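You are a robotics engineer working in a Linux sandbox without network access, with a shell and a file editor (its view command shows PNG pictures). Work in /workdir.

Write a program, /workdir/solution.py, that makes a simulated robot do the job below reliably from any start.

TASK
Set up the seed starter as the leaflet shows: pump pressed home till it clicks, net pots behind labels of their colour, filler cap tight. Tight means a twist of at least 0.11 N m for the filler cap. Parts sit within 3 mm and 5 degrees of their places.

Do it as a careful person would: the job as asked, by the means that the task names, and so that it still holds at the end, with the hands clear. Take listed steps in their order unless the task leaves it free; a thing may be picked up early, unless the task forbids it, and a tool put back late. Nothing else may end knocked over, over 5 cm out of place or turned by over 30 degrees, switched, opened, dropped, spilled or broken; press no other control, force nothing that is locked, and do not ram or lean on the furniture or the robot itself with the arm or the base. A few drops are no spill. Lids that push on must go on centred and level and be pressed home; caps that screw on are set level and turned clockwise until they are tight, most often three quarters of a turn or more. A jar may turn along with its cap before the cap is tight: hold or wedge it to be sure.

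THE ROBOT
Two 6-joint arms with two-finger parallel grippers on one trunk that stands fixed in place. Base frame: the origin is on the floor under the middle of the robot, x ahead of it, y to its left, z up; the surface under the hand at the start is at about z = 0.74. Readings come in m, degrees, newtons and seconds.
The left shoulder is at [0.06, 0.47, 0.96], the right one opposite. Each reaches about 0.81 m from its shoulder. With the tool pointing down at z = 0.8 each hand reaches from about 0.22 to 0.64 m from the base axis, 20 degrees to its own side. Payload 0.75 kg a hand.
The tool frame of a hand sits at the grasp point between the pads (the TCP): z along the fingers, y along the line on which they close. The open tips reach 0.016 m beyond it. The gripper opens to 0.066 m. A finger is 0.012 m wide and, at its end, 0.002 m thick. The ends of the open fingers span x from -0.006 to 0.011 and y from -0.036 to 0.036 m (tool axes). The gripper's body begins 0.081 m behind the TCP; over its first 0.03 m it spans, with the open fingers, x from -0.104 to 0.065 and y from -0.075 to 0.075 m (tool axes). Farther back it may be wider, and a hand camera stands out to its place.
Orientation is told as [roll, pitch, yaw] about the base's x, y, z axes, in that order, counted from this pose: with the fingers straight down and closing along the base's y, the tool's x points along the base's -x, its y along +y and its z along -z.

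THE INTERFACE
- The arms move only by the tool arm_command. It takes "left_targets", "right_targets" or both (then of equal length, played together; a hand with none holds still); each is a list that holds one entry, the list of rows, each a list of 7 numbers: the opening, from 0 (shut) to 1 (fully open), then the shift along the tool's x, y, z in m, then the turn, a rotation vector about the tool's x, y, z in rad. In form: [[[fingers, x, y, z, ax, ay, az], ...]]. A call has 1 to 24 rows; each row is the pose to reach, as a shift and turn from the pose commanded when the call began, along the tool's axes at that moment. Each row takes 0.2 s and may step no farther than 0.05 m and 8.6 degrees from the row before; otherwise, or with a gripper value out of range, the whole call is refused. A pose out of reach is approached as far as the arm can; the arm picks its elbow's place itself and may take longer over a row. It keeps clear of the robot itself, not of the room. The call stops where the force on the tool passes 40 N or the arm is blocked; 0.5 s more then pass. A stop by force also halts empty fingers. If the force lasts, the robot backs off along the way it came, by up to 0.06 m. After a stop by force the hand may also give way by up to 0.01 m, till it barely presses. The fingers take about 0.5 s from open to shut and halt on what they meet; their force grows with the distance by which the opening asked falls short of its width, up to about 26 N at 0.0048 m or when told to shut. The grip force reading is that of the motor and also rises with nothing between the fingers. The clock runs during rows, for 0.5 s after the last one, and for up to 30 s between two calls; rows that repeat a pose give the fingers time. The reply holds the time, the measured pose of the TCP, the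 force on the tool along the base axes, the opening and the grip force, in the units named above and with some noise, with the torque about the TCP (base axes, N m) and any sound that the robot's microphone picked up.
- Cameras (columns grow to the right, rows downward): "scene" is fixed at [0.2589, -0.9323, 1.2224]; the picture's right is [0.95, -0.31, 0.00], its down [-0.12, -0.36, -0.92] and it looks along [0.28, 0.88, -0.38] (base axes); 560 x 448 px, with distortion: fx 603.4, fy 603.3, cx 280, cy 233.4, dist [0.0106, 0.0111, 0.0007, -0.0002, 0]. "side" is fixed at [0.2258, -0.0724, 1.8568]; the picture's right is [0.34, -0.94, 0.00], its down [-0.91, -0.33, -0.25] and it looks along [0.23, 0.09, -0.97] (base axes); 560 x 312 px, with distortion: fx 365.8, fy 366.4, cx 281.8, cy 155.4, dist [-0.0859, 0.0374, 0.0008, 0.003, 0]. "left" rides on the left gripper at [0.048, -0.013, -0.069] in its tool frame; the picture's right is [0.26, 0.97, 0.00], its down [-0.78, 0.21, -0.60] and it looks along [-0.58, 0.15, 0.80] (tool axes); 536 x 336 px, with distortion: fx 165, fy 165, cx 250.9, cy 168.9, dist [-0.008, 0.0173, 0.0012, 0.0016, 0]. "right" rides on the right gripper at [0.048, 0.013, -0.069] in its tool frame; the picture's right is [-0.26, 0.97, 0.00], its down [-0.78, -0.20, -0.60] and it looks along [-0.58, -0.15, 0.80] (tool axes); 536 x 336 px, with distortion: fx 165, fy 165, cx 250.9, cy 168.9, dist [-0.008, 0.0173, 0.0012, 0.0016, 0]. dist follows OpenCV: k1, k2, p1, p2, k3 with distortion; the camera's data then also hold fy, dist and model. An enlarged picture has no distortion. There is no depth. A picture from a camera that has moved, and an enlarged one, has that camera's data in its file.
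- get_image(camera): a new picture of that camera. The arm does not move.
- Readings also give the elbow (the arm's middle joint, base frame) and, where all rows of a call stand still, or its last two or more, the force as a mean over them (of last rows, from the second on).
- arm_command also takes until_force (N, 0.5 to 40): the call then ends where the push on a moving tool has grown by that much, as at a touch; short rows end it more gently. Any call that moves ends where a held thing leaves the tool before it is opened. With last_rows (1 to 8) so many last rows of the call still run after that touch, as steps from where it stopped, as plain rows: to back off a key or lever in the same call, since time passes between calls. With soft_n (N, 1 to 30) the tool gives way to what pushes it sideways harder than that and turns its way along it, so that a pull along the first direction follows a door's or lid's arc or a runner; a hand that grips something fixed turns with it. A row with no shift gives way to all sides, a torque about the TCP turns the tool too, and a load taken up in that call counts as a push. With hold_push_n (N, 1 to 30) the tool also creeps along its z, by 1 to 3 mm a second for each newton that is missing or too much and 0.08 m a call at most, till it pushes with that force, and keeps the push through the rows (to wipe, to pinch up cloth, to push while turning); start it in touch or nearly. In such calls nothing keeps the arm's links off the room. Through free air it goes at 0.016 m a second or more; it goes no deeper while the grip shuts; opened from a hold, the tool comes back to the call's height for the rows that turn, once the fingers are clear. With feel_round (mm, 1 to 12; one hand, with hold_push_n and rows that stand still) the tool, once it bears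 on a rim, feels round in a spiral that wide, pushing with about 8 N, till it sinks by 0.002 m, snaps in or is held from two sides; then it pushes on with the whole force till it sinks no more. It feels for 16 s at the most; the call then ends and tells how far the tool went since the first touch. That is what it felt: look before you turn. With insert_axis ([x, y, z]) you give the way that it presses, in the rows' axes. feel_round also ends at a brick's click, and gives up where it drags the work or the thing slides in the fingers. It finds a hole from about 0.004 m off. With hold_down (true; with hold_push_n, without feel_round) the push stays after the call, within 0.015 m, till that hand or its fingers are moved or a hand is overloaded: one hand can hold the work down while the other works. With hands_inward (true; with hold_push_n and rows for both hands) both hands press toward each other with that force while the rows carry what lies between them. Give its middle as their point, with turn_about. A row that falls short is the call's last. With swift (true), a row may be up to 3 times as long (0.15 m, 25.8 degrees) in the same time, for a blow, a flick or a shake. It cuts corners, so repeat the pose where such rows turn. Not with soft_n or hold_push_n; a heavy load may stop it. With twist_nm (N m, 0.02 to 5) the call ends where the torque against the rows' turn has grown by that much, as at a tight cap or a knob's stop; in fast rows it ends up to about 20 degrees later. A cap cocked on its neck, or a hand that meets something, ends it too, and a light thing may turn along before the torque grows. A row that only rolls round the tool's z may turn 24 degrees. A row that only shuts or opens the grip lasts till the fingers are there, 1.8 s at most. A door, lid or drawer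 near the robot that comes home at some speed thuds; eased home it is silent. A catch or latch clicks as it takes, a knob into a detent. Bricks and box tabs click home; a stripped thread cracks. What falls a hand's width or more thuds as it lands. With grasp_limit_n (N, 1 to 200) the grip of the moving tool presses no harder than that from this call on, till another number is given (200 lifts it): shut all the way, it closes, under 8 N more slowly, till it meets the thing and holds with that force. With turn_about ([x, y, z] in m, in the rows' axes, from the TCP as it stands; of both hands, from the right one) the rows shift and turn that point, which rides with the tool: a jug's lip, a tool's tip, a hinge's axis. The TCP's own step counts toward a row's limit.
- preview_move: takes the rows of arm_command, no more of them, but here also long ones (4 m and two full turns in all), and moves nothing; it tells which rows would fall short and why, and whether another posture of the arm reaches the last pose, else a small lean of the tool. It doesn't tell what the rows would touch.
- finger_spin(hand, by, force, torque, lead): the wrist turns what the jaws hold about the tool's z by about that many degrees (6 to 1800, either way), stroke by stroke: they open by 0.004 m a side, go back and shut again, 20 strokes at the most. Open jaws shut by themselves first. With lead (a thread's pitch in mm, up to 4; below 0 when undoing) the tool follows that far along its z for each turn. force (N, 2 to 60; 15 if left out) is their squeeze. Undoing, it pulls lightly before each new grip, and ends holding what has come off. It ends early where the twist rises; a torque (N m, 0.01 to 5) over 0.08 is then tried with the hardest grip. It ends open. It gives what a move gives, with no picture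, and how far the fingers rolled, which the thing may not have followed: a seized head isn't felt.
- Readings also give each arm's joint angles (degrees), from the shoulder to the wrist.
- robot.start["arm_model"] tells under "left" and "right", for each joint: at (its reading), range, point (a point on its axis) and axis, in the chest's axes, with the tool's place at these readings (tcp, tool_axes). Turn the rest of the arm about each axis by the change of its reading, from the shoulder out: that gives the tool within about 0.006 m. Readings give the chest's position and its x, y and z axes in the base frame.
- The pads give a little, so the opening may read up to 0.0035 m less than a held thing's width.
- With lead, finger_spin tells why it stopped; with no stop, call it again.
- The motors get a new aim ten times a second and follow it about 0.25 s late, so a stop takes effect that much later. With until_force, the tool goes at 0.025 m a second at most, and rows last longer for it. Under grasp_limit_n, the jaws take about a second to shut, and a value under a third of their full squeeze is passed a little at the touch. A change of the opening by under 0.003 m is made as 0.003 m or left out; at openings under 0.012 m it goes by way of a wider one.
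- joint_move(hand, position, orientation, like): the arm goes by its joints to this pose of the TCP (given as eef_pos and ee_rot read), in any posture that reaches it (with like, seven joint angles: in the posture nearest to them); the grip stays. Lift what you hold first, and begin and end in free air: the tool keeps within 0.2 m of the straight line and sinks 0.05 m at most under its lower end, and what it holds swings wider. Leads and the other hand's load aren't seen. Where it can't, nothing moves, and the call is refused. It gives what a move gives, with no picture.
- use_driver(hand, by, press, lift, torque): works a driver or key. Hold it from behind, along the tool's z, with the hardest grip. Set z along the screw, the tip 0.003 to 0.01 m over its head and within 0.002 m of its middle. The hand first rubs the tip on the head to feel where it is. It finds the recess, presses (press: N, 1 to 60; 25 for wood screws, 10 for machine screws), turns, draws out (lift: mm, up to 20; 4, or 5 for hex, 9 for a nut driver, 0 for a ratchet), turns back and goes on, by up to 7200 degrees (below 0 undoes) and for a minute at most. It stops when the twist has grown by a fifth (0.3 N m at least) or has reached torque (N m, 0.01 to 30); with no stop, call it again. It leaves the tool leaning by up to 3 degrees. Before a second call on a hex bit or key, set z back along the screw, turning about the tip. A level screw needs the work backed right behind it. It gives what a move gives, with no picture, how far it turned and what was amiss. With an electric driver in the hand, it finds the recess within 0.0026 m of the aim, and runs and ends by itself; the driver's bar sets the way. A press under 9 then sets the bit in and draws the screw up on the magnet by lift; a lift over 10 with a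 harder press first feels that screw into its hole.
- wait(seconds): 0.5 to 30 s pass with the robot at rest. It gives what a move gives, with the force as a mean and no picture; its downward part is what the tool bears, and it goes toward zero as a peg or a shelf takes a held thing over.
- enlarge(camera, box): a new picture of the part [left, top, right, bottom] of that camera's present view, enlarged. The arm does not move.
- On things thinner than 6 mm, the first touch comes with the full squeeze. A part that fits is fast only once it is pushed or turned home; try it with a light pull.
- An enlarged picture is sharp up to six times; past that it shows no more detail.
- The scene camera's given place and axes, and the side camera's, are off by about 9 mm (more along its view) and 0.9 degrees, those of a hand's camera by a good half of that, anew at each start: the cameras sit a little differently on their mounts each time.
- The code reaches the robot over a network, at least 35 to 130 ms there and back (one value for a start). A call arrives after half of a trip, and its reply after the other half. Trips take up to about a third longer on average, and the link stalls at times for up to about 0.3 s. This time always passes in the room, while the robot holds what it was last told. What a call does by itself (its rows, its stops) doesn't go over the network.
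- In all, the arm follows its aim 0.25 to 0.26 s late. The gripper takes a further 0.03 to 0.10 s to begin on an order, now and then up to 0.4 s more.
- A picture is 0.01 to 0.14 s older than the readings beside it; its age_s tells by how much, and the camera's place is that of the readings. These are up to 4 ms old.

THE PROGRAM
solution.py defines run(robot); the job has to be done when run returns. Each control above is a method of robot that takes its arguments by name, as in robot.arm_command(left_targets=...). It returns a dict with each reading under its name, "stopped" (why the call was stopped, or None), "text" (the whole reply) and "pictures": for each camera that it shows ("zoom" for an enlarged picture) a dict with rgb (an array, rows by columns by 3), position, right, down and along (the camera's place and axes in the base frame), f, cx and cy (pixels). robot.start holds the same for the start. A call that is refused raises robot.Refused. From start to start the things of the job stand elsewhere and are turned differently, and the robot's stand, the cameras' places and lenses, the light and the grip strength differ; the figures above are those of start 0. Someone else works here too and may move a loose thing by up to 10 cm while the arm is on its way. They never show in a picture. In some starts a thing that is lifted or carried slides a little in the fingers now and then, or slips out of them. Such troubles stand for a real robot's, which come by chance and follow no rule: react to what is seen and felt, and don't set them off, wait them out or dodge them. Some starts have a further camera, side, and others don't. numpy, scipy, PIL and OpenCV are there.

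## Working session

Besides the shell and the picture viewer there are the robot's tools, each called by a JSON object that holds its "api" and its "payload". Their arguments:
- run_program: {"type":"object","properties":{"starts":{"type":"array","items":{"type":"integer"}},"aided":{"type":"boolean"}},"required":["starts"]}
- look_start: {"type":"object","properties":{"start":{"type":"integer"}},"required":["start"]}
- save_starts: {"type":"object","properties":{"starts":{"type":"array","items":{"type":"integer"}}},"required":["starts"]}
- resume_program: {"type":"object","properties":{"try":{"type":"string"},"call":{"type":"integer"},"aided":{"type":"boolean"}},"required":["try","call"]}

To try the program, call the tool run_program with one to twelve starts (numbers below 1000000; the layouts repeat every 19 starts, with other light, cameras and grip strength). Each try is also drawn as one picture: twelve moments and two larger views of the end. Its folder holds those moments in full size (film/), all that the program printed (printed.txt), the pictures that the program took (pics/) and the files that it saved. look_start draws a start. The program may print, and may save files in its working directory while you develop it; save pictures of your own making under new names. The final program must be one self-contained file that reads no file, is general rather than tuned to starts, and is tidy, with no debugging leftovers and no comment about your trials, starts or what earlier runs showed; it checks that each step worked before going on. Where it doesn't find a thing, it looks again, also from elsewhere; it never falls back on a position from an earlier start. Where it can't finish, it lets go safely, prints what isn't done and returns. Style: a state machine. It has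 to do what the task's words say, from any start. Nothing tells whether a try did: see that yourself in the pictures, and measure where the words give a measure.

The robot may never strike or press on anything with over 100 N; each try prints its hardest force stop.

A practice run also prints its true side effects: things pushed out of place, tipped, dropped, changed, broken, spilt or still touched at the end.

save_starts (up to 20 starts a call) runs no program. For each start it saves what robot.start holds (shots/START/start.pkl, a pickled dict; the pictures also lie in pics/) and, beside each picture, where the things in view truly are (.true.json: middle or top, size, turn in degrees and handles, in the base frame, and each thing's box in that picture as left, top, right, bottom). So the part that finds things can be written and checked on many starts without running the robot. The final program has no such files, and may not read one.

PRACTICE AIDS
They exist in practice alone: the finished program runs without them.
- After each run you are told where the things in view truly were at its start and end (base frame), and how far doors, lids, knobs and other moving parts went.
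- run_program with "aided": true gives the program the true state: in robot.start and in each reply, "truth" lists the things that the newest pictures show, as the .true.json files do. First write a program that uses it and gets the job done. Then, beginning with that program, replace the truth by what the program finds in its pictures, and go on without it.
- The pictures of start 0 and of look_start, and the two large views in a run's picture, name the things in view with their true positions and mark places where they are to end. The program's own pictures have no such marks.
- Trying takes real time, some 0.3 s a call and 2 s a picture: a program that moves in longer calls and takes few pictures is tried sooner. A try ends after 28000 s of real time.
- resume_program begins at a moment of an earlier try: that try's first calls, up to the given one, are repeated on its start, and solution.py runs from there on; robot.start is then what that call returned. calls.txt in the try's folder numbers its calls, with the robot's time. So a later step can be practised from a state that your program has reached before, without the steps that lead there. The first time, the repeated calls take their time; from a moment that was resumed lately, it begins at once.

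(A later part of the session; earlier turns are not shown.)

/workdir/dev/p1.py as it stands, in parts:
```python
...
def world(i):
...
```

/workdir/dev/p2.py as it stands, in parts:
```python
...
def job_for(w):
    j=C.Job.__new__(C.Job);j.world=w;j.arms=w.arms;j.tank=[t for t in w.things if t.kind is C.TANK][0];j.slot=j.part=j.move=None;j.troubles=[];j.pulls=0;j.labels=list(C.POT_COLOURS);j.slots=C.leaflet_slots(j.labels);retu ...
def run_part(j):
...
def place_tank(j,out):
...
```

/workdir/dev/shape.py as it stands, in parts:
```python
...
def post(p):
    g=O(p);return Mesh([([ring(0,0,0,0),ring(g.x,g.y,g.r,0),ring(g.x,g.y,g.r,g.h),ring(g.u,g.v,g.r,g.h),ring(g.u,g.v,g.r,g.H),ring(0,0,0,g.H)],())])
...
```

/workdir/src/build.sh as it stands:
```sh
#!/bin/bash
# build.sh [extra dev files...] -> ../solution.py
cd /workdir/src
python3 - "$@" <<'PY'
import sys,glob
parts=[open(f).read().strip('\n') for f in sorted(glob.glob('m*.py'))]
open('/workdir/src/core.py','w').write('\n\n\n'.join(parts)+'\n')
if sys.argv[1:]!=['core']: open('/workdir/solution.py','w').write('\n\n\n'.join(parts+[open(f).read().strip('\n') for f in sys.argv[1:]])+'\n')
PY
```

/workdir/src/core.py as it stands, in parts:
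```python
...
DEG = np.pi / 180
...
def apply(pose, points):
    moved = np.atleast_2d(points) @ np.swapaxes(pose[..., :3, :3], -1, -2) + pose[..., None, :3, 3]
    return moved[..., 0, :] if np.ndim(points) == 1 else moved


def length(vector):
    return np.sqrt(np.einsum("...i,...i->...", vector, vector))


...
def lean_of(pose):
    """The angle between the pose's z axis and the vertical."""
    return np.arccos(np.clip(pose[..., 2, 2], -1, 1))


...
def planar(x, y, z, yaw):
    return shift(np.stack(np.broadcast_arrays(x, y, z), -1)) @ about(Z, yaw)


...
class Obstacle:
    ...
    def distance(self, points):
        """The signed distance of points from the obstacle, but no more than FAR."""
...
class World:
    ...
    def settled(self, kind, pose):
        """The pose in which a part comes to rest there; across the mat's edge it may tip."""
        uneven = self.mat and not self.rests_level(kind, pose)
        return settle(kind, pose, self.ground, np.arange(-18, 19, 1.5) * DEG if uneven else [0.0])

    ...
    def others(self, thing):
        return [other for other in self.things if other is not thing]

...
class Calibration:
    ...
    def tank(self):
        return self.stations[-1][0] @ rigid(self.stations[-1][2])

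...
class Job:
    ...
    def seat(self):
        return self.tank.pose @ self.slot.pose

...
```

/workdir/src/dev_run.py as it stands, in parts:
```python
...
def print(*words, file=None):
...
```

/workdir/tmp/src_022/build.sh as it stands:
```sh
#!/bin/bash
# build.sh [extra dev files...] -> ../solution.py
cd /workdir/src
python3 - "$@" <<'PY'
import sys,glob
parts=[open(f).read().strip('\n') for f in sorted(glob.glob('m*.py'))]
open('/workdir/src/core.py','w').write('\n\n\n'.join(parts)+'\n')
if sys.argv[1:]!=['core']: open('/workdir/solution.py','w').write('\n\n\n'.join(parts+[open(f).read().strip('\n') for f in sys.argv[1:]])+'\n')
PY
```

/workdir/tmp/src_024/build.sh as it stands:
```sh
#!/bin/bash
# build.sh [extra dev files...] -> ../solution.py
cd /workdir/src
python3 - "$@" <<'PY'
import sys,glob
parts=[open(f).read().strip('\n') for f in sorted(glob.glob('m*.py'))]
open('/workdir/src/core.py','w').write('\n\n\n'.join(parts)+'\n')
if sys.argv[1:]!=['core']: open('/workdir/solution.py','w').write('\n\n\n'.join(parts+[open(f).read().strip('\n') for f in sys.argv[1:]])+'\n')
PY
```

```bash
cd /workdir/dev && cat > p3.py <<'EOF'
"""p3.py: can each part be fitted from each of its rests at a few places?"""
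from p2 import *
kinds=sys.argv[1].split(',')
w=world(0);j=job_for(w);out=[];post=[t for t in w.things if t.kind is C.POST][0];w.holders=[C.Obstacle(C.POST_HOLDER,post.pose)]
place_tank(j,out);rng=np.random.default_rng(1)
for j.slot in j.slots:
    j.part=min((t for t in j.world.things if t.kind is j.slot.kind and t not in j.tank.riders),key=lambda t:C.length(t.centre-j.tank.centre));k=j.part.kind
    if k.name.split()[-1] in kinds:
        kinds.remove(k.name.split()[-1])
        for rest in k.rests[1:]:
            res=[]
            while len(res)<6:
                pose=w.settled(k,C.planar(rng.uniform(.26,.55),rng.uniform(-.3,.3),.748,rng.uniform(0,6.28))@rest)
                if min(o.distance(C.apply(pose,k.points)).min() for o in w.others(j.part))<.012: continue
                j.part.pose=pose;res.append(run_part(j))
            print(k.name,round(C.lean_of(rest)/DEG),' '.join(res),flush=True)
    j.part.pose=j.seat();j.tank.riders.append(j.part)
EOF
(./L p3.py hood,post,cap > ../tmp/p0.txt 2>&1 & ./L p3.py pump,pot,cone,dome > ../tmp/p1.txt 2>&1; wait; cat ../tmp/p0.txt ../tmp/p1.txt | cut -c1-420)
```

```text
filler cap 90 l45>45,l0>0(3) r45>45,l0>0(3) r45>45,l0>0(3) l47>45,l0>0(3) r2>15,l45>45,l0>0(3) l45>45,l0>0(3)
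filler cap 180 r45>45,l45>45,l0>0(3) r45>45,l45>45,l0>0(3) l45>45,l45>45,l0>0(3) r45>45,l45>45,l0>0(3) l45>45,l45>45,l0>0(3) l45>45,l45>45,l0>0(3)
lamp post 90 r15>75,r15>15(1) r0>0,r15>75,r15>15(1) l15>75,l15>15(1) r34>60,r15>15(1) l15>75,l15>15(1) r0>90,r15>15(1)
lamp post 90 r30>60(5) l45>45(4) r30>60(5) r30>60(5) l15>75(9) l15>15,l45>45(4)
lamp hood 90 r15>15,r90>10(6) r0>0,r90>10(6) l0>0,l90>10(5) l15>15,l90>10(5) r90>32(10) r8>15,r90>10(6)
lamp hood 175 l20>20,l40>45,l90>10(5) r35>35,r55>30,r90>10(6) r40>45,r90>10(6) r40>45,r90>10(6) l10>75,l90>10(5) l36>45,l90>10(5)
pump 90 l33>60,l0>0(1) r45>45,r0>0(1) r45>45,l10>10(1) l21>15,l45>45,l0>0(1) l33>60,l0>0(1) r54>45,l10>10(1)
pump 106 r1>15,l30>60,l0>0(1) r14>15,l30>60,l0>0(1) l14>30,l30>60,l0>0(1) r1>15,l30>60,l0>0(1) r34>15,r45>45,r0>0(1) l16>0,l30>60,l0>0(1)
green net pot 79 r34>45(6) l37>45(7) r37>45(9) r37>45(7) l19>60(8) r34>45(9)
green net pot 180 r60>41,l34>45(6) r60>41,l34>45(6) r60>41,l34>45(6) r60>41,l34>45(6) r60>41,l34>45(6) r60>41,l34>45(6)
peat cone 87 r27>60(17) l27>60(10) l30>60(11) l57>30(10) r18>18,l27>60(9) l12>75(11)
peat cone 180 l60>33,r42>45(9) l60>33,r42>45(9) l60>33,r42>45(9) r60>33,l27>60(9) r60>33,l27>60(9) l45>48,l27>60(9)
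dome 91 r30>15,r46>45(4) l15>75(7) l46>45(3) l34>60(4) l22>75(6) l34>60(5)
dome 180 r45>46,l31>60(4) r45>46,l31>60(4) r45>46,l31>60(4) r45>46,l31>60(4) l45>44,l46>45(3) l45>44,l31>60(3)
```

```bash
cd /workdir && src/build.sh && python3 -c "import solution" && wc solution.py && grep -c "open(" solution.py; cp -r src tmp/src_025
```

```text
  2497  15348 124550 solution.py
0
```

{"api": "run_program", "payload": {"starts": [117,118,120,121,126,128,129,132], "aided": false}}

```text
start 117: the program ran to its end; ended at 1334 s after 809 calls; force stops 0; side effects: none; picture: runs/025_start117/film.png
truly, at the start (base frame, m): seed starter tank middle [0.609, -0.052, 0.791], turned -84.0 degrees; grow deck middle [0.35, 0.007, 0.754], turned -151.0 degrees; green net pot middle [0.51, 0.215, 0.77], turned -90.0 degrees; peat cone middle [0.647, 0.139, 0.772], turned -17.0 degrees; sprouting dome middle [0.294, -0.137, 0.759], turned 100.0 degrees; purple net pot middle [0.51, 0.29, 0.77], turned -90.0 degrees; peat cone middle [0.44, 0.378, 0.752], turned 0.0 degrees; sprouting dome middle [0.438, -0.176, 0.767], turned -138.0 degrees; orange net pot middle [0.51, 0.14, 0.77], turned -90.0 degrees; peat cone middle [0.65, 0.217, 0.772], turned -36.0 degrees; sprouting dome middle [0.412, -0.393, 0.767], turned -96.0 degrees; lamp post middle [0.525, -0.22, 0.819], turned -90.0 degrees; lamp hood middle [0.631, -0.406, 0.759], turned -100.0 degrees; water pump middle [0.418, 0.141, 0.763], turned -5.0 degrees; filler cap middle [0.435, 0.225, 0.756], turned -90.0 degrees; green potting mat middle [0.545, -0.04, 0.751], turned -90.0 degrees
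truly, at the end (base frame, m): seed starter tank middle [0.609, -0.052, 0.791], turned -84.0 degrees; grow deck middle [0.35, 0.007, 0.754], turned -151.0 degrees; green net pot middle [0.51, 0.215, 0.77], turned -90.0 degrees; peat cone middle [0.647, 0.139, 0.772], turned -17.0 degrees; sprouting dome middle [0.294, -0.137, 0.759], turned 100.0 degrees; purple net pot middle [0.51, 0.29, 0.77], turned -90.0 degrees; peat cone middle [0.44, 0.378, 0.752], turned 0.0 degrees; sprouting dome middle [0.438, -0.176, 0.767], turned -138.0 degrees; orange net pot middle [0.51, 0.14, 0.77], turned -90.0 degrees; peat cone middle [0.65, 0.217, 0.772], turned -36.0 degrees; sprouting dome middle [0.412, -0.393, 0.767], turned -96.0 degrees; lamp post middle [0.525, -0.22, 0.819], turned -90.0 degrees; lamp hood middle [0.631, -0.406, 0.759], turned -100.0 degrees; water pump middle [0.418, 0.141, 0.763], turned -5.0 degrees; filler cap middle [0.435, 0.225, 0.756], turned -90.0 degrees
pick: can't multiply sequence by non-int of type 'numpy.bool'
pick: can't multiply sequence by non-int of type 'numpy.bool'
pick: can't multiply sequence by non-int of type 'numpy.bool'
pick: can't multiply sequence by non-int of type 'numpy.bool'
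pick: can't multiply sequence by non-int of type 'numpy.bool'
pick: can't multiply sequence by non-int of type 'numpy.bool'
pick: can't multiply sequence by non-int of type 'numpy.bool'
pick: can't multiply sequence by non-int of type 'numpy.bool'
pick: can't multiply sequence by non-int of type 'numpy.bool'
pick: can't multiply sequence by non-int of type 'numpy.bool'
Not fitted: any part

start 118: the program ran to its end; ended at 1479 s after 860 calls; force stops 0; side effects: none; picture: runs/025_start118/film.png
truly, at the start (base frame, m): seed starter tank middle [0.573, 0.012, 0.791], turned -90.0 degrees; grow deck middle [0.436, 0.013, 0.756], turned -90.0 degrees; green net pot middle [0.507, 0.267, 0.77], turned -90.0 degrees; peat cone middle [0.686, 0.225, 0.772], turned 92.0 degrees; sprouting dome middle [0.304, 0.037, 0.759], turned 78.0 degrees; purple net pot middle [0.502, 0.378, 0.77], turned -127.0 degrees; peat cone middle [0.622, 0.368, 0.772], turned -170.0 degrees; sprouting dome middle [0.411, -0.219, 0.767], turned -92.0 degrees; orange net pot middle [0.507, 0.192, 0.77], turned -90.0 degrees; peat cone middle [0.623, 0.317, 0.772], turned 21.0 degrees; sprouting dome middle [0.435, -0.358, 0.767], turned -100.0 degrees; lamp post middle [0.52, -0.168, 0.819], turned -90.0 degrees; lamp hood middle [0.601, -0.362, 0.759], turned -52.0 degrees; water pump middle [0.432, 0.188, 0.771], turned -90.0 degrees; filler cap middle [0.412, 0.294, 0.756], turned -108.0 degrees; green potting mat middle [0.541, 0.012, 0.751], turned -90.0 degrees
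truly, at the end (base frame, m): seed starter tank middle [0.573, 0.012, 0.791], turned -90.0 degrees; grow deck middle [0.436, 0.013, 0.756], turned -90.0 degrees; green net pot middle [0.507, 0.267, 0.77], turned -90.0 degrees; peat cone middle [0.686, 0.225, 0.772], turned 92.0 degrees; sprouting dome middle [0.304, 0.037, 0.759], turned 78.0 degrees; purple net pot middle [0.502, 0.378, 0.77], turned -127.0 degrees; peat cone middle [0.622, 0.368, 0.772], turned -170.0 degrees; sprouting dome middle [0.411, -0.219, 0.767], turned -92.0 degrees; orange net pot middle [0.507, 0.192, 0.77], turned -90.0 degrees; peat cone middle [0.623, 0.317, 0.772], turned 21.0 degrees; sprouting dome middle [0.435, -0.358, 0.767], turned -100.0 degrees; lamp post middle [0.52, -0.168, 0.819], turned -90.0 degrees; lamp hood middle [0.601, -0.362, 0.759], turned -52.0 degrees; water pump middle [0.432, 0.188, 0.771], turned -90.0 degrees; filler cap middle [0.412, 0.294, 0.756], turned -108.0 degrees
pick: can't multiply sequence by non-int of type 'numpy.bool'
pick: can't multiply sequence by non-int of type 'numpy.bool'
pick: can't multiply sequence by non-int of type 'numpy.bool'
pick: can't multiply sequence by non-int of type 'numpy.bool'
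pick: can't multiply sequence by non-int of type 'numpy.bool'
pick: can't multiply sequence by non-int of type 'numpy.bool'
pick: can't multiply sequence by non-int of type 'numpy.bool'
pick: can't multiply sequence by non-int of type 'numpy.bool'
pick: can't multiply sequence by non-int of type 'numpy.bool'
pick: can't multiply sequence by non-int of type 'numpy.bool'
Not fitted: any part

start 120: the program ran to its end; ended at 1366 s after 847 calls; force stops 0; side effects: none; picture: runs/025_start120/film.png
truly, at the start (base frame, m): seed starter tank middle [0.577, 0.06, 0.791], turned -90.0 degrees; grow deck middle [0.44, 0.06, 0.756], turned -90.0 degrees; green net pot middle [0.51, 0.315, 0.77], turned -90.0 degrees; peat cone middle [0.688, 0.247, 0.772], turned -161.0 degrees; sprouting dome middle [0.332, 0.008, 0.759], turned 4.0 degrees; purple net pot middle [0.51, 0.39, 0.77], turned -90.0 degrees; peat cone middle [0.619, 0.301, 0.772], turned 80.0 degrees; sprouting dome middle [0.44, -0.2, 0.767], turned -90.0 degrees; orange net pot middle [0.51, 0.24, 0.77], turned -90.0 degrees; peat cone middle [0.65, 0.428, 0.772], turned 87.0 degrees; sprouting dome middle [0.24, -0.045, 0.759], turned 87.0 degrees; lamp post middle [0.525, -0.12, 0.819], turned -90.0 degrees; lamp hood middle [0.418, -0.357, 0.757], turned -144.0 degrees; water pump middle [0.443, 0.262, 0.763], turned 131.0 degrees; filler cap middle [0.435, 0.325, 0.756], turned -90.0 degrees; green potting mat middle [0.545, 0.06, 0.751], turned -90.0 degrees
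truly, at the end (base frame, m): seed starter tank middle [0.577, 0.06, 0.791], turned -90.0 degrees; grow deck middle [0.44, 0.06, 0.756], turned -90.0 degrees; green net pot middle [0.51, 0.315, 0.77], turned -90.0 degrees; peat cone middle [0.688, 0.247, 0.772], turned -161.0 degrees; sprouting dome middle [0.332, 0.008, 0.759], turned 4.0 degrees; purple net pot middle [0.51, 0.39, 0.77], turned -90.0 degrees; peat cone middle [0.619, 0.301, 0.772], turned 80.0 degrees; sprouting dome middle [0.44, -0.2, 0.767], turned -90.0 degrees; orange net pot middle [0.51, 0.24, 0.77], turned -90.0 degrees; peat cone middle [0.65, 0.428, 0.772], turned 87.0 degrees; sprouting dome middle [0.24, -0.045, 0.759], turned 87.0 degrees; lamp post middle [0.525, -0.12, 0.819], turned -90.0 degrees; lamp hood middle [0.418, -0.357, 0.757], turned -144.0 degrees; water pump middle [0.443, 0.262, 0.763], turned 131.0 degrees; filler cap middle [0.435, 0.325, 0.756], turned -90.0 degrees
pick: can't multiply sequence by non-int of type 'numpy.bool'
pick: can't multiply sequence by non-int of type 'numpy.bool'
pick: can't multiply sequence by non-int of type 'numpy.bool'
pick: can't multiply sequence by non-int of type 'numpy.bool'
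pick: can't multiply sequence by non-int of type 'numpy.bool'
pick: can't multiply sequence by non-int of type 'numpy.bool'
pick: can't multiply sequence by non-int of type 'numpy.bool'
pick: can't multiply sequence by non-int of type 'numpy.bool'
pick: can't multiply sequence by non-int of type 'numpy.bool'
pick: can't multiply sequence by non-int of type 'numpy.bool'
Not fitted: any part

start 121: the program ran to its end; ended at 1629 s after 953 calls; force stops 0; side effects: none; picture: runs/025_start121/film.png
truly, at the start (base frame, m): seed starter tank middle [0.579, -0.013, 0.791], turned 174.0 degrees; grow deck middle [0.346, -0.041, 0.753], turned -52.0 degrees; green net pot middle [0.51, 0.215, 0.77], turned -90.0 degrees; peat cone middle [0.673, -0.157, 0.772], turned 52.0 degrees; sprouting dome middle [0.304, -0.194, 0.759], turned 62.0 degrees; purple net pot middle [0.51, 0.29, 0.77], turned -90.0 degrees; peat cone middle [0.624, 0.196, 0.772], turned 156.0 degrees; sprouting dome middle [0.303, -0.291, 0.759], turned -36.0 degrees; orange net pot middle [0.506, 0.152, 0.77], turned -60.0 degrees; peat cone middle [0.607, 0.381, 0.752], turned -5.0 degrees; sprouting dome middle [0.302, -0.398, 0.759], turned -4.0 degrees; lamp post middle [0.525, -0.22, 0.819], turned -90.0 degrees; lamp hood middle [0.617, -0.398, 0.759], turned -59.0 degrees; water pump middle [0.435, 0.135, 0.771], turned -90.0 degrees; filler cap middle [0.435, 0.225, 0.756], turned -90.0 degrees; green potting mat middle [0.545, -0.04, 0.751], turned -90.0 degrees
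truly, at the end (base frame, m): seed starter tank middle [0.579, -0.013, 0.791], turned 174.0 degrees; grow deck middle [0.346, -0.041, 0.753], turned -52.0 degrees; green net pot middle [0.51, 0.215, 0.77], turned -90.0 degrees; peat cone middle [0.673, -0.157, 0.772], turned 52.0 degrees; sprouting dome middle [0.304, -0.194, 0.759], turned 62.0 degrees; purple net pot middle [0.51, 0.29, 0.77], turned -90.0 degrees; peat cone middle [0.624, 0.196, 0.772], turned 156.0 degrees; sprouting dome middle [0.303, -0.291, 0.759], turned -36.0 degrees; orange net pot middle [0.506, 0.152, 0.77], turned -60.0 degrees; peat cone middle [0.607, 0.381, 0.752], turned -5.0 degrees; sprouting dome middle [0.302, -0.398, 0.759], turned -4.0 degrees; lamp post middle [0.525, -0.22, 0.819], turned -90.0 degrees; lamp hood middle [0.617, -0.398, 0.759], turned -59.0 degrees; water pump middle [0.435, 0.135, 0.771], turned -90.0 degrees; filler cap middle [0.435, 0.225, 0.756], turned -90.0 degrees
pick: can't multiply sequence by non-int of type 'numpy.bool'
pick: can't multiply sequence by non-int of type 'numpy.bool'
pick: can't multiply sequence by non-int of type 'numpy.bool'
pick: can't multiply sequence by non-int of type 'numpy.bool'
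pick: can't multiply sequence by non-int of type 'numpy.bool'
pick: can't multiply sequence by non-int of type 'numpy.bool'
pick: can't multiply sequence by non-int of type 'numpy.bool'
pick: can't multiply sequence by non-int of type 'numpy.bool'
pick: can't multiply sequence by non-int of type 'numpy.bool'
pick: can't multiply sequence by non-int of type 'numpy.bool'
Not fitted: any part

start 126: the program ran to its end; ended at 1256 s after 824 calls; force stops 0; side effects: none; picture: runs/025_start126/film.png
truly, at the start (base frame, m): seed starter tank middle [0.577, -0.04, 0.791], turned -90.0 degrees; grow deck middle [0.336, 0.046, 0.753], turned 167.0 degrees; green net pot middle [0.51, 0.215, 0.77], turned -90.0 degrees; peat cone middle [0.568, 0.159, 0.772], turned -14.0 degrees; sprouting dome middle [0.31, -0.202, 0.759], turned -53.0 degrees; purple net pot middle [0.51, 0.29, 0.77], turned -90.0 degrees; peat cone middle [0.623, 0.223, 0.772], turned 54.0 degrees; sprouting dome middle [0.354, -0.301, 0.759], turned 39.0 degrees; orange net pot middle [0.51, 0.14, 0.77], turned -90.0 degrees; peat cone middle [0.63, 0.315, 0.772], turned 140.0 degrees; sprouting dome middle [0.463, -0.232, 0.767], turned -120.0 degrees; lamp post middle [0.525, -0.22, 0.819], turned -90.0 degrees; lamp hood middle [0.685, -0.338, 0.759], turned -6.0 degrees; water pump middle [0.418, 0.141, 0.763], turned 6.0 degrees; filler cap middle [0.435, 0.225, 0.756], turned -90.0 degrees; green potting mat middle [0.545, -0.04, 0.751], turned -90.0 degrees
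truly, at the end (base frame, m): seed starter tank middle [0.577, -0.04, 0.791], turned -90.0 degrees; grow deck middle [0.336, 0.046, 0.753], turned 167.0 degrees; green net pot middle [0.51, 0.215, 0.77], turned -90.0 degrees; peat cone middle [0.568, 0.159, 0.772], turned -14.0 degrees; sprouting dome middle [0.31, -0.202, 0.759], turned -53.0 degrees; purple net pot middle [0.51, 0.29, 0.77], turned -90.0 degrees; peat cone middle [0.623, 0.223, 0.772], turned 54.0 degrees; sprouting dome middle [0.354, -0.301, 0.759], turned 39.0 degrees; orange net pot middle [0.51, 0.14, 0.77], turned -90.0 degrees; peat cone middle [0.63, 0.315, 0.772], turned 140.0 degrees; sprouting dome middle [0.463, -0.232, 0.767], turned -120.0 degrees; lamp post middle [0.525, -0.22, 0.819], turned -90.0 degrees; lamp hood middle [0.685, -0.338, 0.759], turned -6.0 degrees; water pump middle [0.418, 0.141, 0.763], turned 6.0 degrees; filler cap middle [0.435, 0.225, 0.756], turned -90.0 degrees
pick: can't multiply sequence by non-int of type 'numpy.bool'
pick: can't multiply sequence by non-int of type 'numpy.bool'
pick: can't multiply sequence by non-int of type 'numpy.bool'
pick: can't multiply sequence by non-int of type 'numpy.bool'
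pick: can't multiply sequence by non-int of type 'numpy.bool'
pick: can't multiply sequence by non-int of type 'numpy.bool'
pick: can't multiply sequence by non-int of type 'numpy.bool'
pick: can't multiply sequence by non-int of type 'numpy.bool'
pick: can't multiply sequence by non-int of type 'numpy.bool'
pick: can't multiply sequence by non-int of type 'numpy.bool'
Not fitted: any part

start 128: the program ran to its end; ended at 1429 s after 858 calls; force stops 0; side effects: none; picture: runs/025_start128/film.png
truly, at the start (base frame, m): seed starter tank middle [0.554, 0.039, 0.791], turned 158.0 degrees; grow deck middle [0.326, 0.154, 0.748], turned -93.0 degrees; green net pot middle [0.574, 0.268, 0.77], turned 57.0 degrees; peat cone middle [0.579, -0.105, 0.772], turned 11.0 degrees; sprouting dome middle [0.504, -0.118, 0.767], turned 22.0 degrees; purple net pot middle [0.56, 0.34, 0.77], turned -90.0 degrees; peat cone middle [0.596, 0.412, 0.764], turned -149.0 degrees; sprouting dome middle [0.373, -0.329, 0.759], turned -77.0 degrees; orange net pot middle [0.56, 0.19, 0.77], turned -90.0 degrees; peat cone middle [0.679, 0.366, 0.772], turned 141.0 degrees; sprouting dome middle [0.272, -0.156, 0.759], turned -129.0 degrees; lamp post middle [0.575, -0.17, 0.819], turned -90.0 degrees; lamp hood middle [0.534, -0.325, 0.759], turned 96.0 degrees; water pump middle [0.485, 0.185, 0.771], turned -90.0 degrees; filler cap middle [0.485, 0.275, 0.756], turned -90.0 degrees; green potting mat middle [0.595, 0.01, 0.751], turned -90.0 degrees
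truly, at the end (base frame, m): seed starter tank middle [0.554, 0.039, 0.791], turned 158.0 degrees; grow deck middle [0.326, 0.154, 0.748], turned -93.0 degrees; green net pot middle [0.574, 0.268, 0.77], turned 57.0 degrees; peat cone middle [0.579, -0.105, 0.772], turned 11.0 degrees; sprouting dome middle [0.504, -0.118, 0.767], turned 22.0 degrees; purple net pot middle [0.56, 0.34, 0.77], turned -90.0 degrees; peat cone middle [0.596, 0.412, 0.764], turned -149.0 degrees; sprouting dome middle [0.373, -0.329, 0.759], turned -77.0 degrees; orange net pot middle [0.56, 0.19, 0.77], turned -90.0 degrees; peat cone middle [0.679, 0.366, 0.772], turned 141.0 degrees; sprouting dome middle [0.272, -0.156, 0.759], turned -129.0 degrees; lamp post middle [0.575, -0.17, 0.819], turned -90.0 degrees; lamp hood middle [0.534, -0.325, 0.759], turned 96.0 degrees; water pump middle [0.485, 0.185, 0.771], turned -90.0 degrees; filler cap middle [0.485, 0.275, 0.756], turned -90.0 degrees
pick: can't multiply sequence by non-int of type 'numpy.bool'
pick: can't multiply sequence by non-int of type 'numpy.bool'
pick: can't multiply sequence by non-int of type 'numpy.bool'
pick: can't multiply sequence by non-int of type 'numpy.bool'
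pick: can't multiply sequence by non-int of type 'numpy.bool'
pick: can't multiply sequence by non-int of type 'numpy.bool'
pick: can't multiply sequence by non-int of type 'numpy.bool'
pick: can't multiply sequence by non-int of type 'numpy.bool'
pick: can't multiply sequence by non-int of type 'numpy.bool'
pick: can't multiply sequence by non-int of type 'numpy.bool'
Not fitted: any part

start 129: the program ran to its end; ended at 1399 s after 862 calls; force stops 0; side effects: none; picture: runs/025_start129/film.png
truly, at the start (base frame, m): seed starter tank middle [0.577, 0.06, 0.791], turned -90.0 degrees; grow deck middle [0.396, 0.137, 0.756], turned 168.0 degrees; green net pot middle [0.491, 0.296, 0.77], turned 84.0 degrees; peat cone middle [0.563, 0.24, 0.772], turned -67.0 degrees; sprouting dome middle [0.307, 0.042, 0.759], turned -22.0 degrees; purple net pot middle [0.51, 0.39, 0.77], turned -90.0 degrees; peat cone middle [0.672, 0.34, 0.772], turned -97.0 degrees; sprouting dome middle [0.306, -0.076, 0.759], turned 34.0 degrees; orange net pot middle [0.51, 0.24, 0.77], turned -90.0 degrees; peat cone middle [0.683, 0.284, 0.772], turned -85.0 degrees; sprouting dome middle [0.385, -0.32, 0.764], turned 7.0 degrees; lamp post middle [0.525, -0.12, 0.819], turned -90.0 degrees; lamp hood middle [0.549, -0.321, 0.761], turned -3.0 degrees; water pump middle [0.435, 0.235, 0.771], turned -90.0 degrees; filler cap middle [0.435, 0.325, 0.756], turned -90.0 degrees; green potting mat middle [0.545, 0.06, 0.751], turned -90.0 degrees
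truly, at the end (base frame, m): seed starter tank middle [0.577, 0.06, 0.791], turned -90.0 degrees; grow deck middle [0.396, 0.137, 0.756], turned 168.0 degrees; green net pot middle [0.491, 0.296, 0.77], turned 84.0 degrees; peat cone middle [0.563, 0.24, 0.772], turned -67.0 degrees; sprouting dome middle [0.307, 0.042, 0.759], turned -22.0 degrees; purple net pot middle [0.51, 0.39, 0.77], turned -90.0 degrees; peat cone middle [0.672, 0.34, 0.772], turned -97.0 degrees; sprouting dome middle [0.306, -0.076, 0.759], turned 34.0 degrees; orange net pot middle [0.51, 0.24, 0.77], turned -90.0 degrees; peat cone middle [0.683, 0.284, 0.772], turned -85.0 degrees; sprouting dome middle [0.385, -0.32, 0.764], turned 7.0 degrees; lamp post middle [0.525, -0.12, 0.819], turned -90.0 degrees; lamp hood middle [0.549, -0.321, 0.761], turned -3.0 degrees; water pump middle [0.435, 0.235, 0.771], turned -90.0 degrees; filler cap middle [0.435, 0.325, 0.756], turned -90.0 degrees
pick: can't multiply sequence by non-int of type 'numpy.bool'
pick: can't multiply sequence by non-int of type 'numpy.bool'
pick: can't multiply sequence by non-int of type 'numpy.bool'
pick: can't multiply sequence by non-int of type 'numpy.bool'
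pick: can't multiply sequence by non-int of type 'numpy.bool'
pick: can't multiply sequence by non-int of type 'numpy.bool'
pick: can't multiply sequence by non-int of type 'numpy.bool'
pick: can't multiply sequence by non-int of type 'numpy.bool'
pick: can't multiply sequence by non-int of type 'numpy.bool'
pick: can't multiply sequence by non-int of type 'numpy.bool'
Not fitted: any part

start 132: the program ran to its end; ended at 1486 s after 880 calls; force stops 0; side effects: none; picture: runs/025_start132/film.png
truly, at the start (base frame, m): seed starter tank middle [0.577, -0.04, 0.791], turned -90.0 degrees; grow deck middle [0.447, -0.012, 0.756], turned -90.0 degrees; green net pot middle [0.527, 0.203, 0.77], turned -72.0 degrees; peat cone middle [0.67, 0.172, 0.772], turned -46.0 degrees; sprouting dome middle [0.437, -0.17, 0.767], turned 8.0 degrees; purple net pot middle [0.51, 0.29, 0.77], turned -90.0 degrees; peat cone middle [0.635, 0.271, 0.772], turned -119.0 degrees; sprouting dome middle [0.433, -0.356, 0.767], turned -160.0 degrees; orange net pot middle [0.51, 0.14, 0.77], turned -90.0 degrees; peat cone middle [0.536, 0.362, 0.764], turned 128.0 degrees; sprouting dome middle [0.322, -0.045, 0.759], turned 147.0 degrees; lamp post middle [0.525, -0.22, 0.819], turned -90.0 degrees; lamp hood middle [0.63, -0.448, 0.758], turned -134.0 degrees; water pump middle [0.435, 0.135, 0.771], turned -90.0 degrees; filler cap middle [0.417, 0.225, 0.756], turned 162.0 degrees; green potting mat middle [0.545, -0.04, 0.751], turned -90.0 degrees
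truly, at the end (base frame, m): seed starter tank middle [0.577, -0.04, 0.791], turned -90.0 degrees; grow deck middle [0.447, -0.012, 0.756], turned -90.0 degrees; green net pot middle [0.527, 0.203, 0.77], turned -72.0 degrees; peat cone middle [0.67, 0.172, 0.772], turned -46.0 degrees; sprouting dome middle [0.437, -0.17, 0.767], turned 8.0 degrees; purple net pot middle [0.51, 0.29, 0.77], turned -90.0 degrees; peat cone middle [0.635, 0.271, 0.772], turned -119.0 degrees; sprouting dome middle [0.433, -0.356, 0.767], turned -160.0 degrees; orange net pot middle [0.51, 0.14, 0.77], turned -90.0 degrees; peat cone middle [0.536, 0.362, 0.764], turned 128.0 degrees; sprouting dome middle [0.322, -0.045, 0.759], turned 147.0 degrees; lamp post middle [0.525, -0.22, 0.819], turned -90.0 degrees; lamp hood middle [0.63, -0.448, 0.758], turned -134.0 degrees; water pump middle [0.435, 0.135, 0.771], turned -90.0 degrees; filler cap middle [0.417, 0.225, 0.756], turned 162.0 degrees
pick: can't multiply sequence by non-int of type 'numpy.bool'
pick: can't multiply sequence by non-int of type 'numpy.bool'
pick: can't multiply sequence by non-int of type 'numpy.bool'
pick: can't multiply sequence by non-int of type 'numpy.bool'
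pick: can't multiply sequence by non-int of type 'numpy.bool'
pick: can't multiply sequence by non-int of type 'numpy.bool'
pick: can't multiply sequence by non-int of type 'numpy.bool'
pick: can't multiply sequence by non-int of type 'numpy.bool'
pick: can't multiply sequence by non-int of type 'numpy.bool'
pick: can't multiply sequence by non-int of type 'numpy.bool'
Not fitted: any part
```

```bash
cd /workdir
cat dev/rep.py; cat src/dev_log.py; cat dev/ed.py; grep -n "\] \* (\|\] \* bool\|doubts \* \|tipped \*" src/m*.py
```

```text
"""rep.py RUN [first_call] : replays a run offline from the state at first_call using that run's own solution.py (or SOL env)"""
import sys,os,glob,pickle,types,runpy,numpy as np,cv2
sys.path.insert(0,'/workdir/dev');import mont
np.set_printoptions(precision=2,suppress=True,linewidth=190)
def module(path):
    m=types.ModuleType('<run_path>');sys.modules['<run_path>']=m;exec(compile(open(path).read(),path,'exec'),m.__dict__);return m
class End(Exception): pass
class Replay:
    class Refused(Exception): pass
    def __init__(s,run):
        s.L=pickle.load(open(f'/workdir/runs/{run}/log.pkl','rb'));s.start=s.L['start'];s.first=s.L.get('first',0);s.count=s.first;s.sights=[];s.truth=None
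    def __getattr__(s,name):
        if name not in('arm_command','enlarge','wait','joint_move','get_image'): raise AttributeError(name)
        def call(**k):
            i=s.count-s.first
            if i>=len(s.L['calls']) or s.L['calls'][i][0]!=name: raise End(f'at {s.count}')
            s.count+=1;r=dict(s.L['calls'][i][2]);r['pictures']={c:{**p,'rgb':cv2.imdecode(p['rgb'],1)} for c,p in r['pictures'].items()};s.truth=r.get('truth') or s.truth;return r
        return call
def load(run,call,state='*',sol=None):
    S=module(sol or os.environ.get('SOL') or f'/workdir/runs/{run}/solution.py');r=Replay(run)
    f=sorted(glob.glob(f'/workdir/runs/{run}/state_{call}_{state}.pkl'),key=os.path.getmtime)[-1];S.nofresh=1;job=S._load(r,f);S._say=lambda *w:None;return S,r,job
def draw(S,v,mesh,seen,im=None,col=(255,0,0),s=1,n=150):
    if im is None: im=cv2.resize(v.rgb,None,fx=s,fy=s,interpolation=cv2.INTER_CUBIC)
    P,_,_=S.Tracer(v,mesh,masked=False).outline(seen,n);A=S.apply(seen,P)
    for u in (v.pixels(A[A[:,2]>.01])+.5)*s-.5:
        if abs(u).max()<5000: cv2.circle(im,tuple(int(round(a*16)) for a in u),12,col,-1,cv2.LINE_AA,4)
    return im
def show(ims,cols,w): mont.mont([np.ascontiguousarray(i[:,:,::-1]) for i in ims],cols,w)
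if __name__=='__main__':
    run=sys.argv[1];want=[int(a) for a in sys.argv[2:]];ims=[]
    states=sorted({int(os.path.basename(f).split('_')[1]) for f in glob.glob(f'/workdir/runs/{run}/state_*')})
    for c in want:
        S,r,job=load(run,max(s for s in states if s<c))
        try:
            while r.count<c: job.step()
        except Exception as e: pass
        p=r.L['calls'][c-1-r.first][2]['pictures']['zoom'];im=cv2.imdecode(p['rgb'],1)
        for (n,k,g),col in zip([x for x in r.sights if x[0]==c],[(255,0,0),(0,255,0),(255,255,0),(0,255,255)]*3): draw(S,g.view,k.mesh,g.seen,im,col)
        cv2.putText(im,str(c),(3,16),0,.6,(255,255,0),2);ims.append(im)
    show(ims,min(3,len(ims)) if len(ims)!=4 else 2,440 if len(ims)>4 or len(ims)==3 else 536)
import pickle as _pickle, time as _time, os as _os


class Logged:
    """Development only: records every call."""

    def __init__(self, robot):
        self._robot, self.start, self.Refused = robot, robot.start, robot.Refused
        self.calls, self.truth, self.count = [], robot.start.get("truth"), 0
        self.note = ""

    def __getattr__(self, name):
        if name not in ("arm_command", "enlarge", "get_image", "wait", "joint_move", "finger_spin", "preview_move"):

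        def call(**arguments):
            reply = getattr(self._robot, name)(**arguments)
            self.count += 1
            kept = dict(reply)
            kept["pictures"] = {key: {**picture, "rgb": cv2.imencode(".png", picture["rgb"])[1]}
                                for key, picture in (reply.get("pictures") or {}).items()}
            self.truth = reply.get("truth") or self.truth
            self.calls.append((name, arguments, kept, self.note, _time.process_time()))
            return reply
        return call

    def save(self, **more):
        _pickle.dump(dict(start=self.start, calls=self.calls, **more), open("log.pkl", "wb"))
def edit(path,*pairs):
    p='/workdir/src/'+path;s=open(p).read()
    for a,b in pairs:
        assert s.count(a)>=1,(path,a[:70]);s=s.replace(a,b)
    open(p,'w').write(s)
def between(path,start,end,new):
    p='/workdir/src/'+path;s=open(p).read();a=s.index(start);b=s.index(end,a+1) if end else len(s)
    open(p,'w').write(s[:a]+new+s[b:])
src/m2_shapes.py:80:        points = start[index] + span[index] * ((place - before[index]) / steps[index])[:, None]
src/m5_world.py:175:    return np.array(path + [corners[-1]] * (len(path) == 1))
src/m7_fitting.py:63:        along = (field[..., 0] * (x * x - y * y) + field[..., 1] * 2 * x * y) * clear
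src/m8_finding.py:225:    for radius, turns in [(6 * MM, [0]), (25 * MM, [0, -6, 6])] + [(50 * MM, range(-24, 25, 6))] * (not sure):
src/ma_looking.py:66:                 for pose in [thing.pose, *tipped * (thing.points[:, Z].min() < MAT_TOP + 4 * MM)]]
src/mc_job.py:134:            self.find_missing(former + world.doubts * bool(effort), 0.03 if effort % 2 else 0.18)
```

```bash
cd /workdir && cat src/m4_arm.py
```

```text
# ------------------------------------------------------------------------------ the arms

LINKS = [(Z, (0, 0, 0)), (Y, (0, 0, 0)), (Y, (0.05955, 0, 0.3)), (Z, (0, 0, 0.3)), (Y, (0, 0, 0)), (Z, (0, 0, 0))]
UPPER_ARM, UPPER_ARM_BEND, FOREARM, WRIST_TO_TCP = np.hypot(0.05955, 0.3), np.arctan2(0.05955, 0.3), 0.3, 0.1997
LINK_MASSES = [(1, 0.8, (0.02, 0, 0.2)), (2, 0.75, (0, 0, 0.17)), (4, 0.15, (0, 0, 0.04)), (5, 0.65, (-0.005, 0, 0.1))]
JOINTS_LOW = np.array([-110, -60, 29, -115, 14, -171]) * DEG
JOINTS_HIGH = np.array([110, 67, 155, 115, 122, 171]) * DEG
TOOL_DOWN = about(Y, np.pi)
TCP_TO_TIPS = shift(np.array([3.2, 0, 16.3]) * MM)
WIDE_OPEN = 66 * MM
# How far each joint gives per N m, and the half width of its friction band, bare and per N m.
GIVE = np.array([0.62, 0.16, 0.2, 0.83, 0.68, 2.5]) * DEG
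FRICTION = np.array([0.26, 0.28, 0.1, 0.1, 0.1, 0.3]) * DEG
FRICTION_PER_LOAD = np.array([0.03, 0.058, 0.085, 0.1, 0.05, 0.0]) * DEG
ROW_SHIFT, ROW_TURN, ROWS_PER_CALL = 0.045, 8.2 * DEG, 21


def link_frames(joints):
    """The frames of the six joints and of the TCP, from the shoulder."""
    frames = [np.eye(4)]
    for index, (axis, offset) in enumerate(LINKS):
        frames.append(frames[-1] @ shift(offset) @ about(axis, joints[..., index]))
    return frames[1:] + [frames[-1] @ shift(UP * WRIST_TO_TCP)]


def joints_for(tcp):
    """The joint angles that put the TCP at a pose from the shoulder, with elbow up and wrist bent down."""
    wrist = tcp[..., :3, 3] - WRIST_TO_TCP * tcp[..., :3, Z]
    reach = length(wrist)
    slope = np.arctan2(length(wrist[..., :2]), wrist[..., Z])
    upper, fore = (np.arccos(np.clip((near ** 2 + reach ** 2 - far ** 2) / (2 * near * reach), -1, 1))
                   for near, far in ((UPPER_ARM, FOREARM), (FOREARM, UPPER_ARM)))
    waist = np.arctan2(wrist[..., Y], wrist[..., X])
    hand = about(Y, -slope - fore) @ about(Z, -waist) @ tcp
    return np.stack([waist, slope - upper - UPPER_ARM_BEND, upper + fore + UPPER_ARM_BEND,
                     np.arctan2(hand[..., 1, 2], hand[..., 0, 2]), lean_of(hand),
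                     np.arctan2(hand[..., 2, 1], -hand[..., 2, 0])], -1)


def strain(joints):
    """A cost that grows toward the ends of the joints' ranges and is infinite beyond them."""
    room = np.minimum(joints - JOINTS_LOW, JOINTS_HIGH - joints)
    cost = 3 * np.exp(-np.maximum(room, 0) / (np.array([8, 5, 9, 20, 9, 12]) * DEG)).sum(-1)
    return np.where((room > 0).all(-1), cost, np.inf)


def jacobian(joints, offset=TCP_TO_TIPS):
    """How a point of the hand shifts and turns, in base axes, per joint."""
    frames = link_frames(joints)
    point = (frames[-1] @ offset)[..., :3, 3]
    axes = [frame[..., :3, axis] for frame, (axis, _) in zip(frames, LINKS)]
    return np.stack([np.concatenate([np.cross(axis, point - frame[..., :3, 3]), axis], -1)
                     for axis, frame in zip(axes, frames)], -1)


def weight_torques(joints):
    frames = link_frames(joints)
    torques = np.zeros(joints.shape)
    for link, mass, centre in LINK_MASSES:
        place = apply(frames[link], np.array(centre))
        for index in range(1, link + 1):
            moment = np.cross(place - frames[index][..., :3, 3], -9.81 * mass * UP)
            torques[..., index] += (moment * frames[index][..., :3, LINKS[index][0]]).sum(-1)
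    return torques


class Arm:
    """One arm: its calibrated kinematics, and commands that allow for its give and friction.

    Poses of the hand are those of the point between the fingertips. `errors` holds what the
    calibration finds: six joint offsets, the camera's misplacement and the shoulder's.
    """

    def __init__(self, robot, side):
        self.robot, self.side = robot, side
        self.signs = np.array([-1, 1, 1, -1, 1, -1]) if side == "left" else np.ones(6)
        self.shoulder = shift(np.add(robot.start["chest position"], robot.start["arm_model"][side]["point"][1]))
        self.errors, self.colour_cast = np.zeros(15), np.zeros(2)
        self.opening = WIDE_OPEN
        self.held, self.grasp = None, None
        self.bias, self.sounds = np.zeros(6), ""
        self.read(robot.start)
        picture = robot.start["pictures"][side]
        self.nominal_mount = inverse(self.hand()) @ camera_pose(picture)
        self.lens = np.array(picture["rgb"].shape[1::-1]), picture["f"], np.array([picture["cx"], picture["cy"]])
        self.lose_aim()

    def read(self, reply):
        """Takes in a reply; the finer reading of the TCP sharpens the joint angles."""
        self.reply, self.restless = reply, True
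        self.sounds += str(reply.get("heard", ""))
        self.width = reply[self.side + "_gripper_width"]
        joints = np.delete(reply[self.side + "_joint angles"], 2) * DEG * self.signs
        roll, pitch, yaw = np.array(reply[self.side + "_ee_rot"]) * DEG
        self.tcp = (shift(reply[self.side + "_eef_pos"]) @ about(Z, yaw) @ about(Y, pitch) @ about(X, roll)
                    @ TOOL_DOWN)
        weights = np.repeat([6.0, 0.85], 3)
        slopes = jacobian(joints, np.eye(4)) * weights[:, None]
        miss = pose_change(self.shoulder @ link_frames(joints)[-1], self.tcp) * weights
        self.joints = joints + np.linalg.solve(slopes.T @ slopes + np.eye(6), slopes.T @ miss)
        if self.held:
            self.held.pose = self.hand() @ self.hold

    @property
    def hold(self):
        """The pose, in the hand's frame, of the part that it holds."""
        return inverse(self.grasp.pose)

    def base(self, errors=None):
        return shift((self.errors if errors is None else errors)[..., 12:]) @ self.shoulder

    def hand(self, joints=None, errors=None):
        joints = self.joints if joints is None else joints
        errors = self.errors if errors is None else errors
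        return self.base(errors) @ link_frames(joints + errors[..., :6])[-1] @ TCP_TO_TIPS

    def forearm(self, joints=None):
        return self.base() @ link_frames(self.joints if joints is None else joints)[2]

    def mount(self, errors=None):
        return self.nominal_mount @ rigid((self.errors if errors is None else errors)[..., 6:12])

    def camera(self, joints=None):
        return self.hand(joints) @ self.mount()

    def solve(self, hand):
        return joints_for(inverse(self.base()) @ hand @ inverse(TCP_TO_TIPS)) - self.errors[:6]

    def lead(self, joints, way, push=np.zeros(6)):
        """How far the command must lead joints that move that way, for the hand to exert a push."""
        weight = 9.81 * self.held.kind.mass if self.held else 0.0
        effort = np.einsum("...i,...ij->...j", push + np.r_[weight * UP, 0, 0, 0], jacobian(joints))
        effort -= weight_torques(joints)
        return GIVE * effort + way * (FRICTION + FRICTION_PER_LOAD * np.abs(effort))

    def lose_aim(self):
        """After a stop the robot's commanded pose is known only roughly."""
        self.aim, self.aim_known = self.tcp, False

    def regain_aim(self):
        """A joint move on the spot makes the commanded pose known again; only in free air."""
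        if self.aim_known:
            return
        aim = self.shoulder @ link_frames(self.joints + self.lead(self.joints, 0))[-1]
        angles = Rotation.from_matrix((aim @ TOOL_DOWN)[:3, :3]).as_euler("xyz", degrees=True)
        try:
            self.read(self.robot.joint_move(hand=self.side, position=aim[:3, 3].tolist(), orientation=angles.tolist(),
                                            like=list(self.reply[self.side + "_joint angles"])))
        except self.robot.Refused:
            return
        self.aim, self.aim_known, self.bias = aim, not self.reply["stopped"], np.zeros(6)

    def send(self, aims, **options):
        """Plays commanded TCP poses, one per row, and tells why the robot stopped early, if it did."""
        rows = []
        for aim in aims:
            last = rows[-1] if rows else self.aim
            step = motion_of(inverse(last) @ aim)
            parts = int(max(length(step[:3]) / ROW_SHIFT, length(step[3:]) / ROW_TURN)) + 1
            rows += [last @ rigid(step * (part + 1) / parts) for part in range(parts)]
        for first in range(0, len(rows), ROWS_PER_CALL):
            call = np.array(rows[first:first + ROWS_PER_CALL])
            targets = [[self.opening / WIDE_OPEN, *row] for row in motion_of(inverse(self.aim) @ call).tolist()]
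            self.read(self.robot.arm_command(**{self.side + "_targets": [targets]}, **options))
            self.aim = call[-1]
            if self.reply["stopped"]:
                self.lose_aim()
                return self.reply["stopped"]
        return None

    def follow(self, path, push=np.zeros(6), rest=0, **options):
        """Moves through joint angles, one set per row, and rests for some rows at the last."""
        path = np.atleast_2d(path)
        way = np.clip(np.diff(np.vstack([self.joints, path]), axis=0) * min(len(path), 4) / (0.15 * DEG), -1, 1)
        aims = self.shoulder @ link_frames(path + self.bias + self.lead(path, way, push))[-1]
        return self.send([*aims] + [aims[-1]] * rest, **options)

    def line(self, hand, step):
        """Joint angles along the straight way to a pose of the hand, no more than a step apart."""
        start = self.hand()
        change = motion_of(inverse(start) @ hand)
        rows = int(max(length(change[:3]) / step, length(change[3:]) / ROW_TURN / 0.9)) + 1
        return self.solve(start @ rigid(np.arange(1, rows + 1)[:, None] / rows * change))

    def go(self, hand, step=0.02, **options):
        return self.follow(self.line(hand, step), **options)

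    def settle(self, hand, within=0.8 * MM, point=np.zeros(3), tries=4):
        """Corrects the pose in free air until a point of the hand lies that near its place."""
        target = self.solve(hand)
        for _ in range(tries):
            miss = apply(hand, point) - apply(self.hand(), point)
            if length(miss * [1, 1, 0.6]) < within and np.abs(target - self.joints).max() < 1.2 * DEG:
                break
            self.bias = np.clip(self.bias + 0.5 * (target - self.joints), -DEG, DEG)
            if self.follow(target):
                break

    def relax(self):
        """Brings the command to where the hand is, so that it does not spring when the fingers open."""
        self.bias = np.zeros(6)
        self.follow(self.joints)

    def grip(self, opening, squeeze=None):
        self.opening = float(np.clip(opening, 0, WIDE_OPEN))
        self.send([self.aim], **({"grasp_limit_n": squeeze} if squeeze else {}))

    @property
    def twist(self):
        """The torque with which the hand turns clockwise about the vertical, friction included."""
        return self.reply[self.side + "_ft_torque"][Z]

    def heard(self, sound):
        return sound in self.sounds

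    def pause(self, seconds=0.5):
        self.read(self.robot.wait(seconds=seconds))
        self.restless = False


def pose_change(start, end):
    """The shift and turn from one pose to another, in base axes."""
    return np.concatenate([end[..., :3, 3] - start[..., :3, 3], motion_of(end @ inverse(start))[..., 3:]], -1)


def camera_pose(picture):
    left, _, right = np.linalg.svd(np.c_[picture["right"], picture["down"], picture["along"]])
    pose = shift(picture["position"])
    pose[:3, :3] = left @ right
    return pose
```

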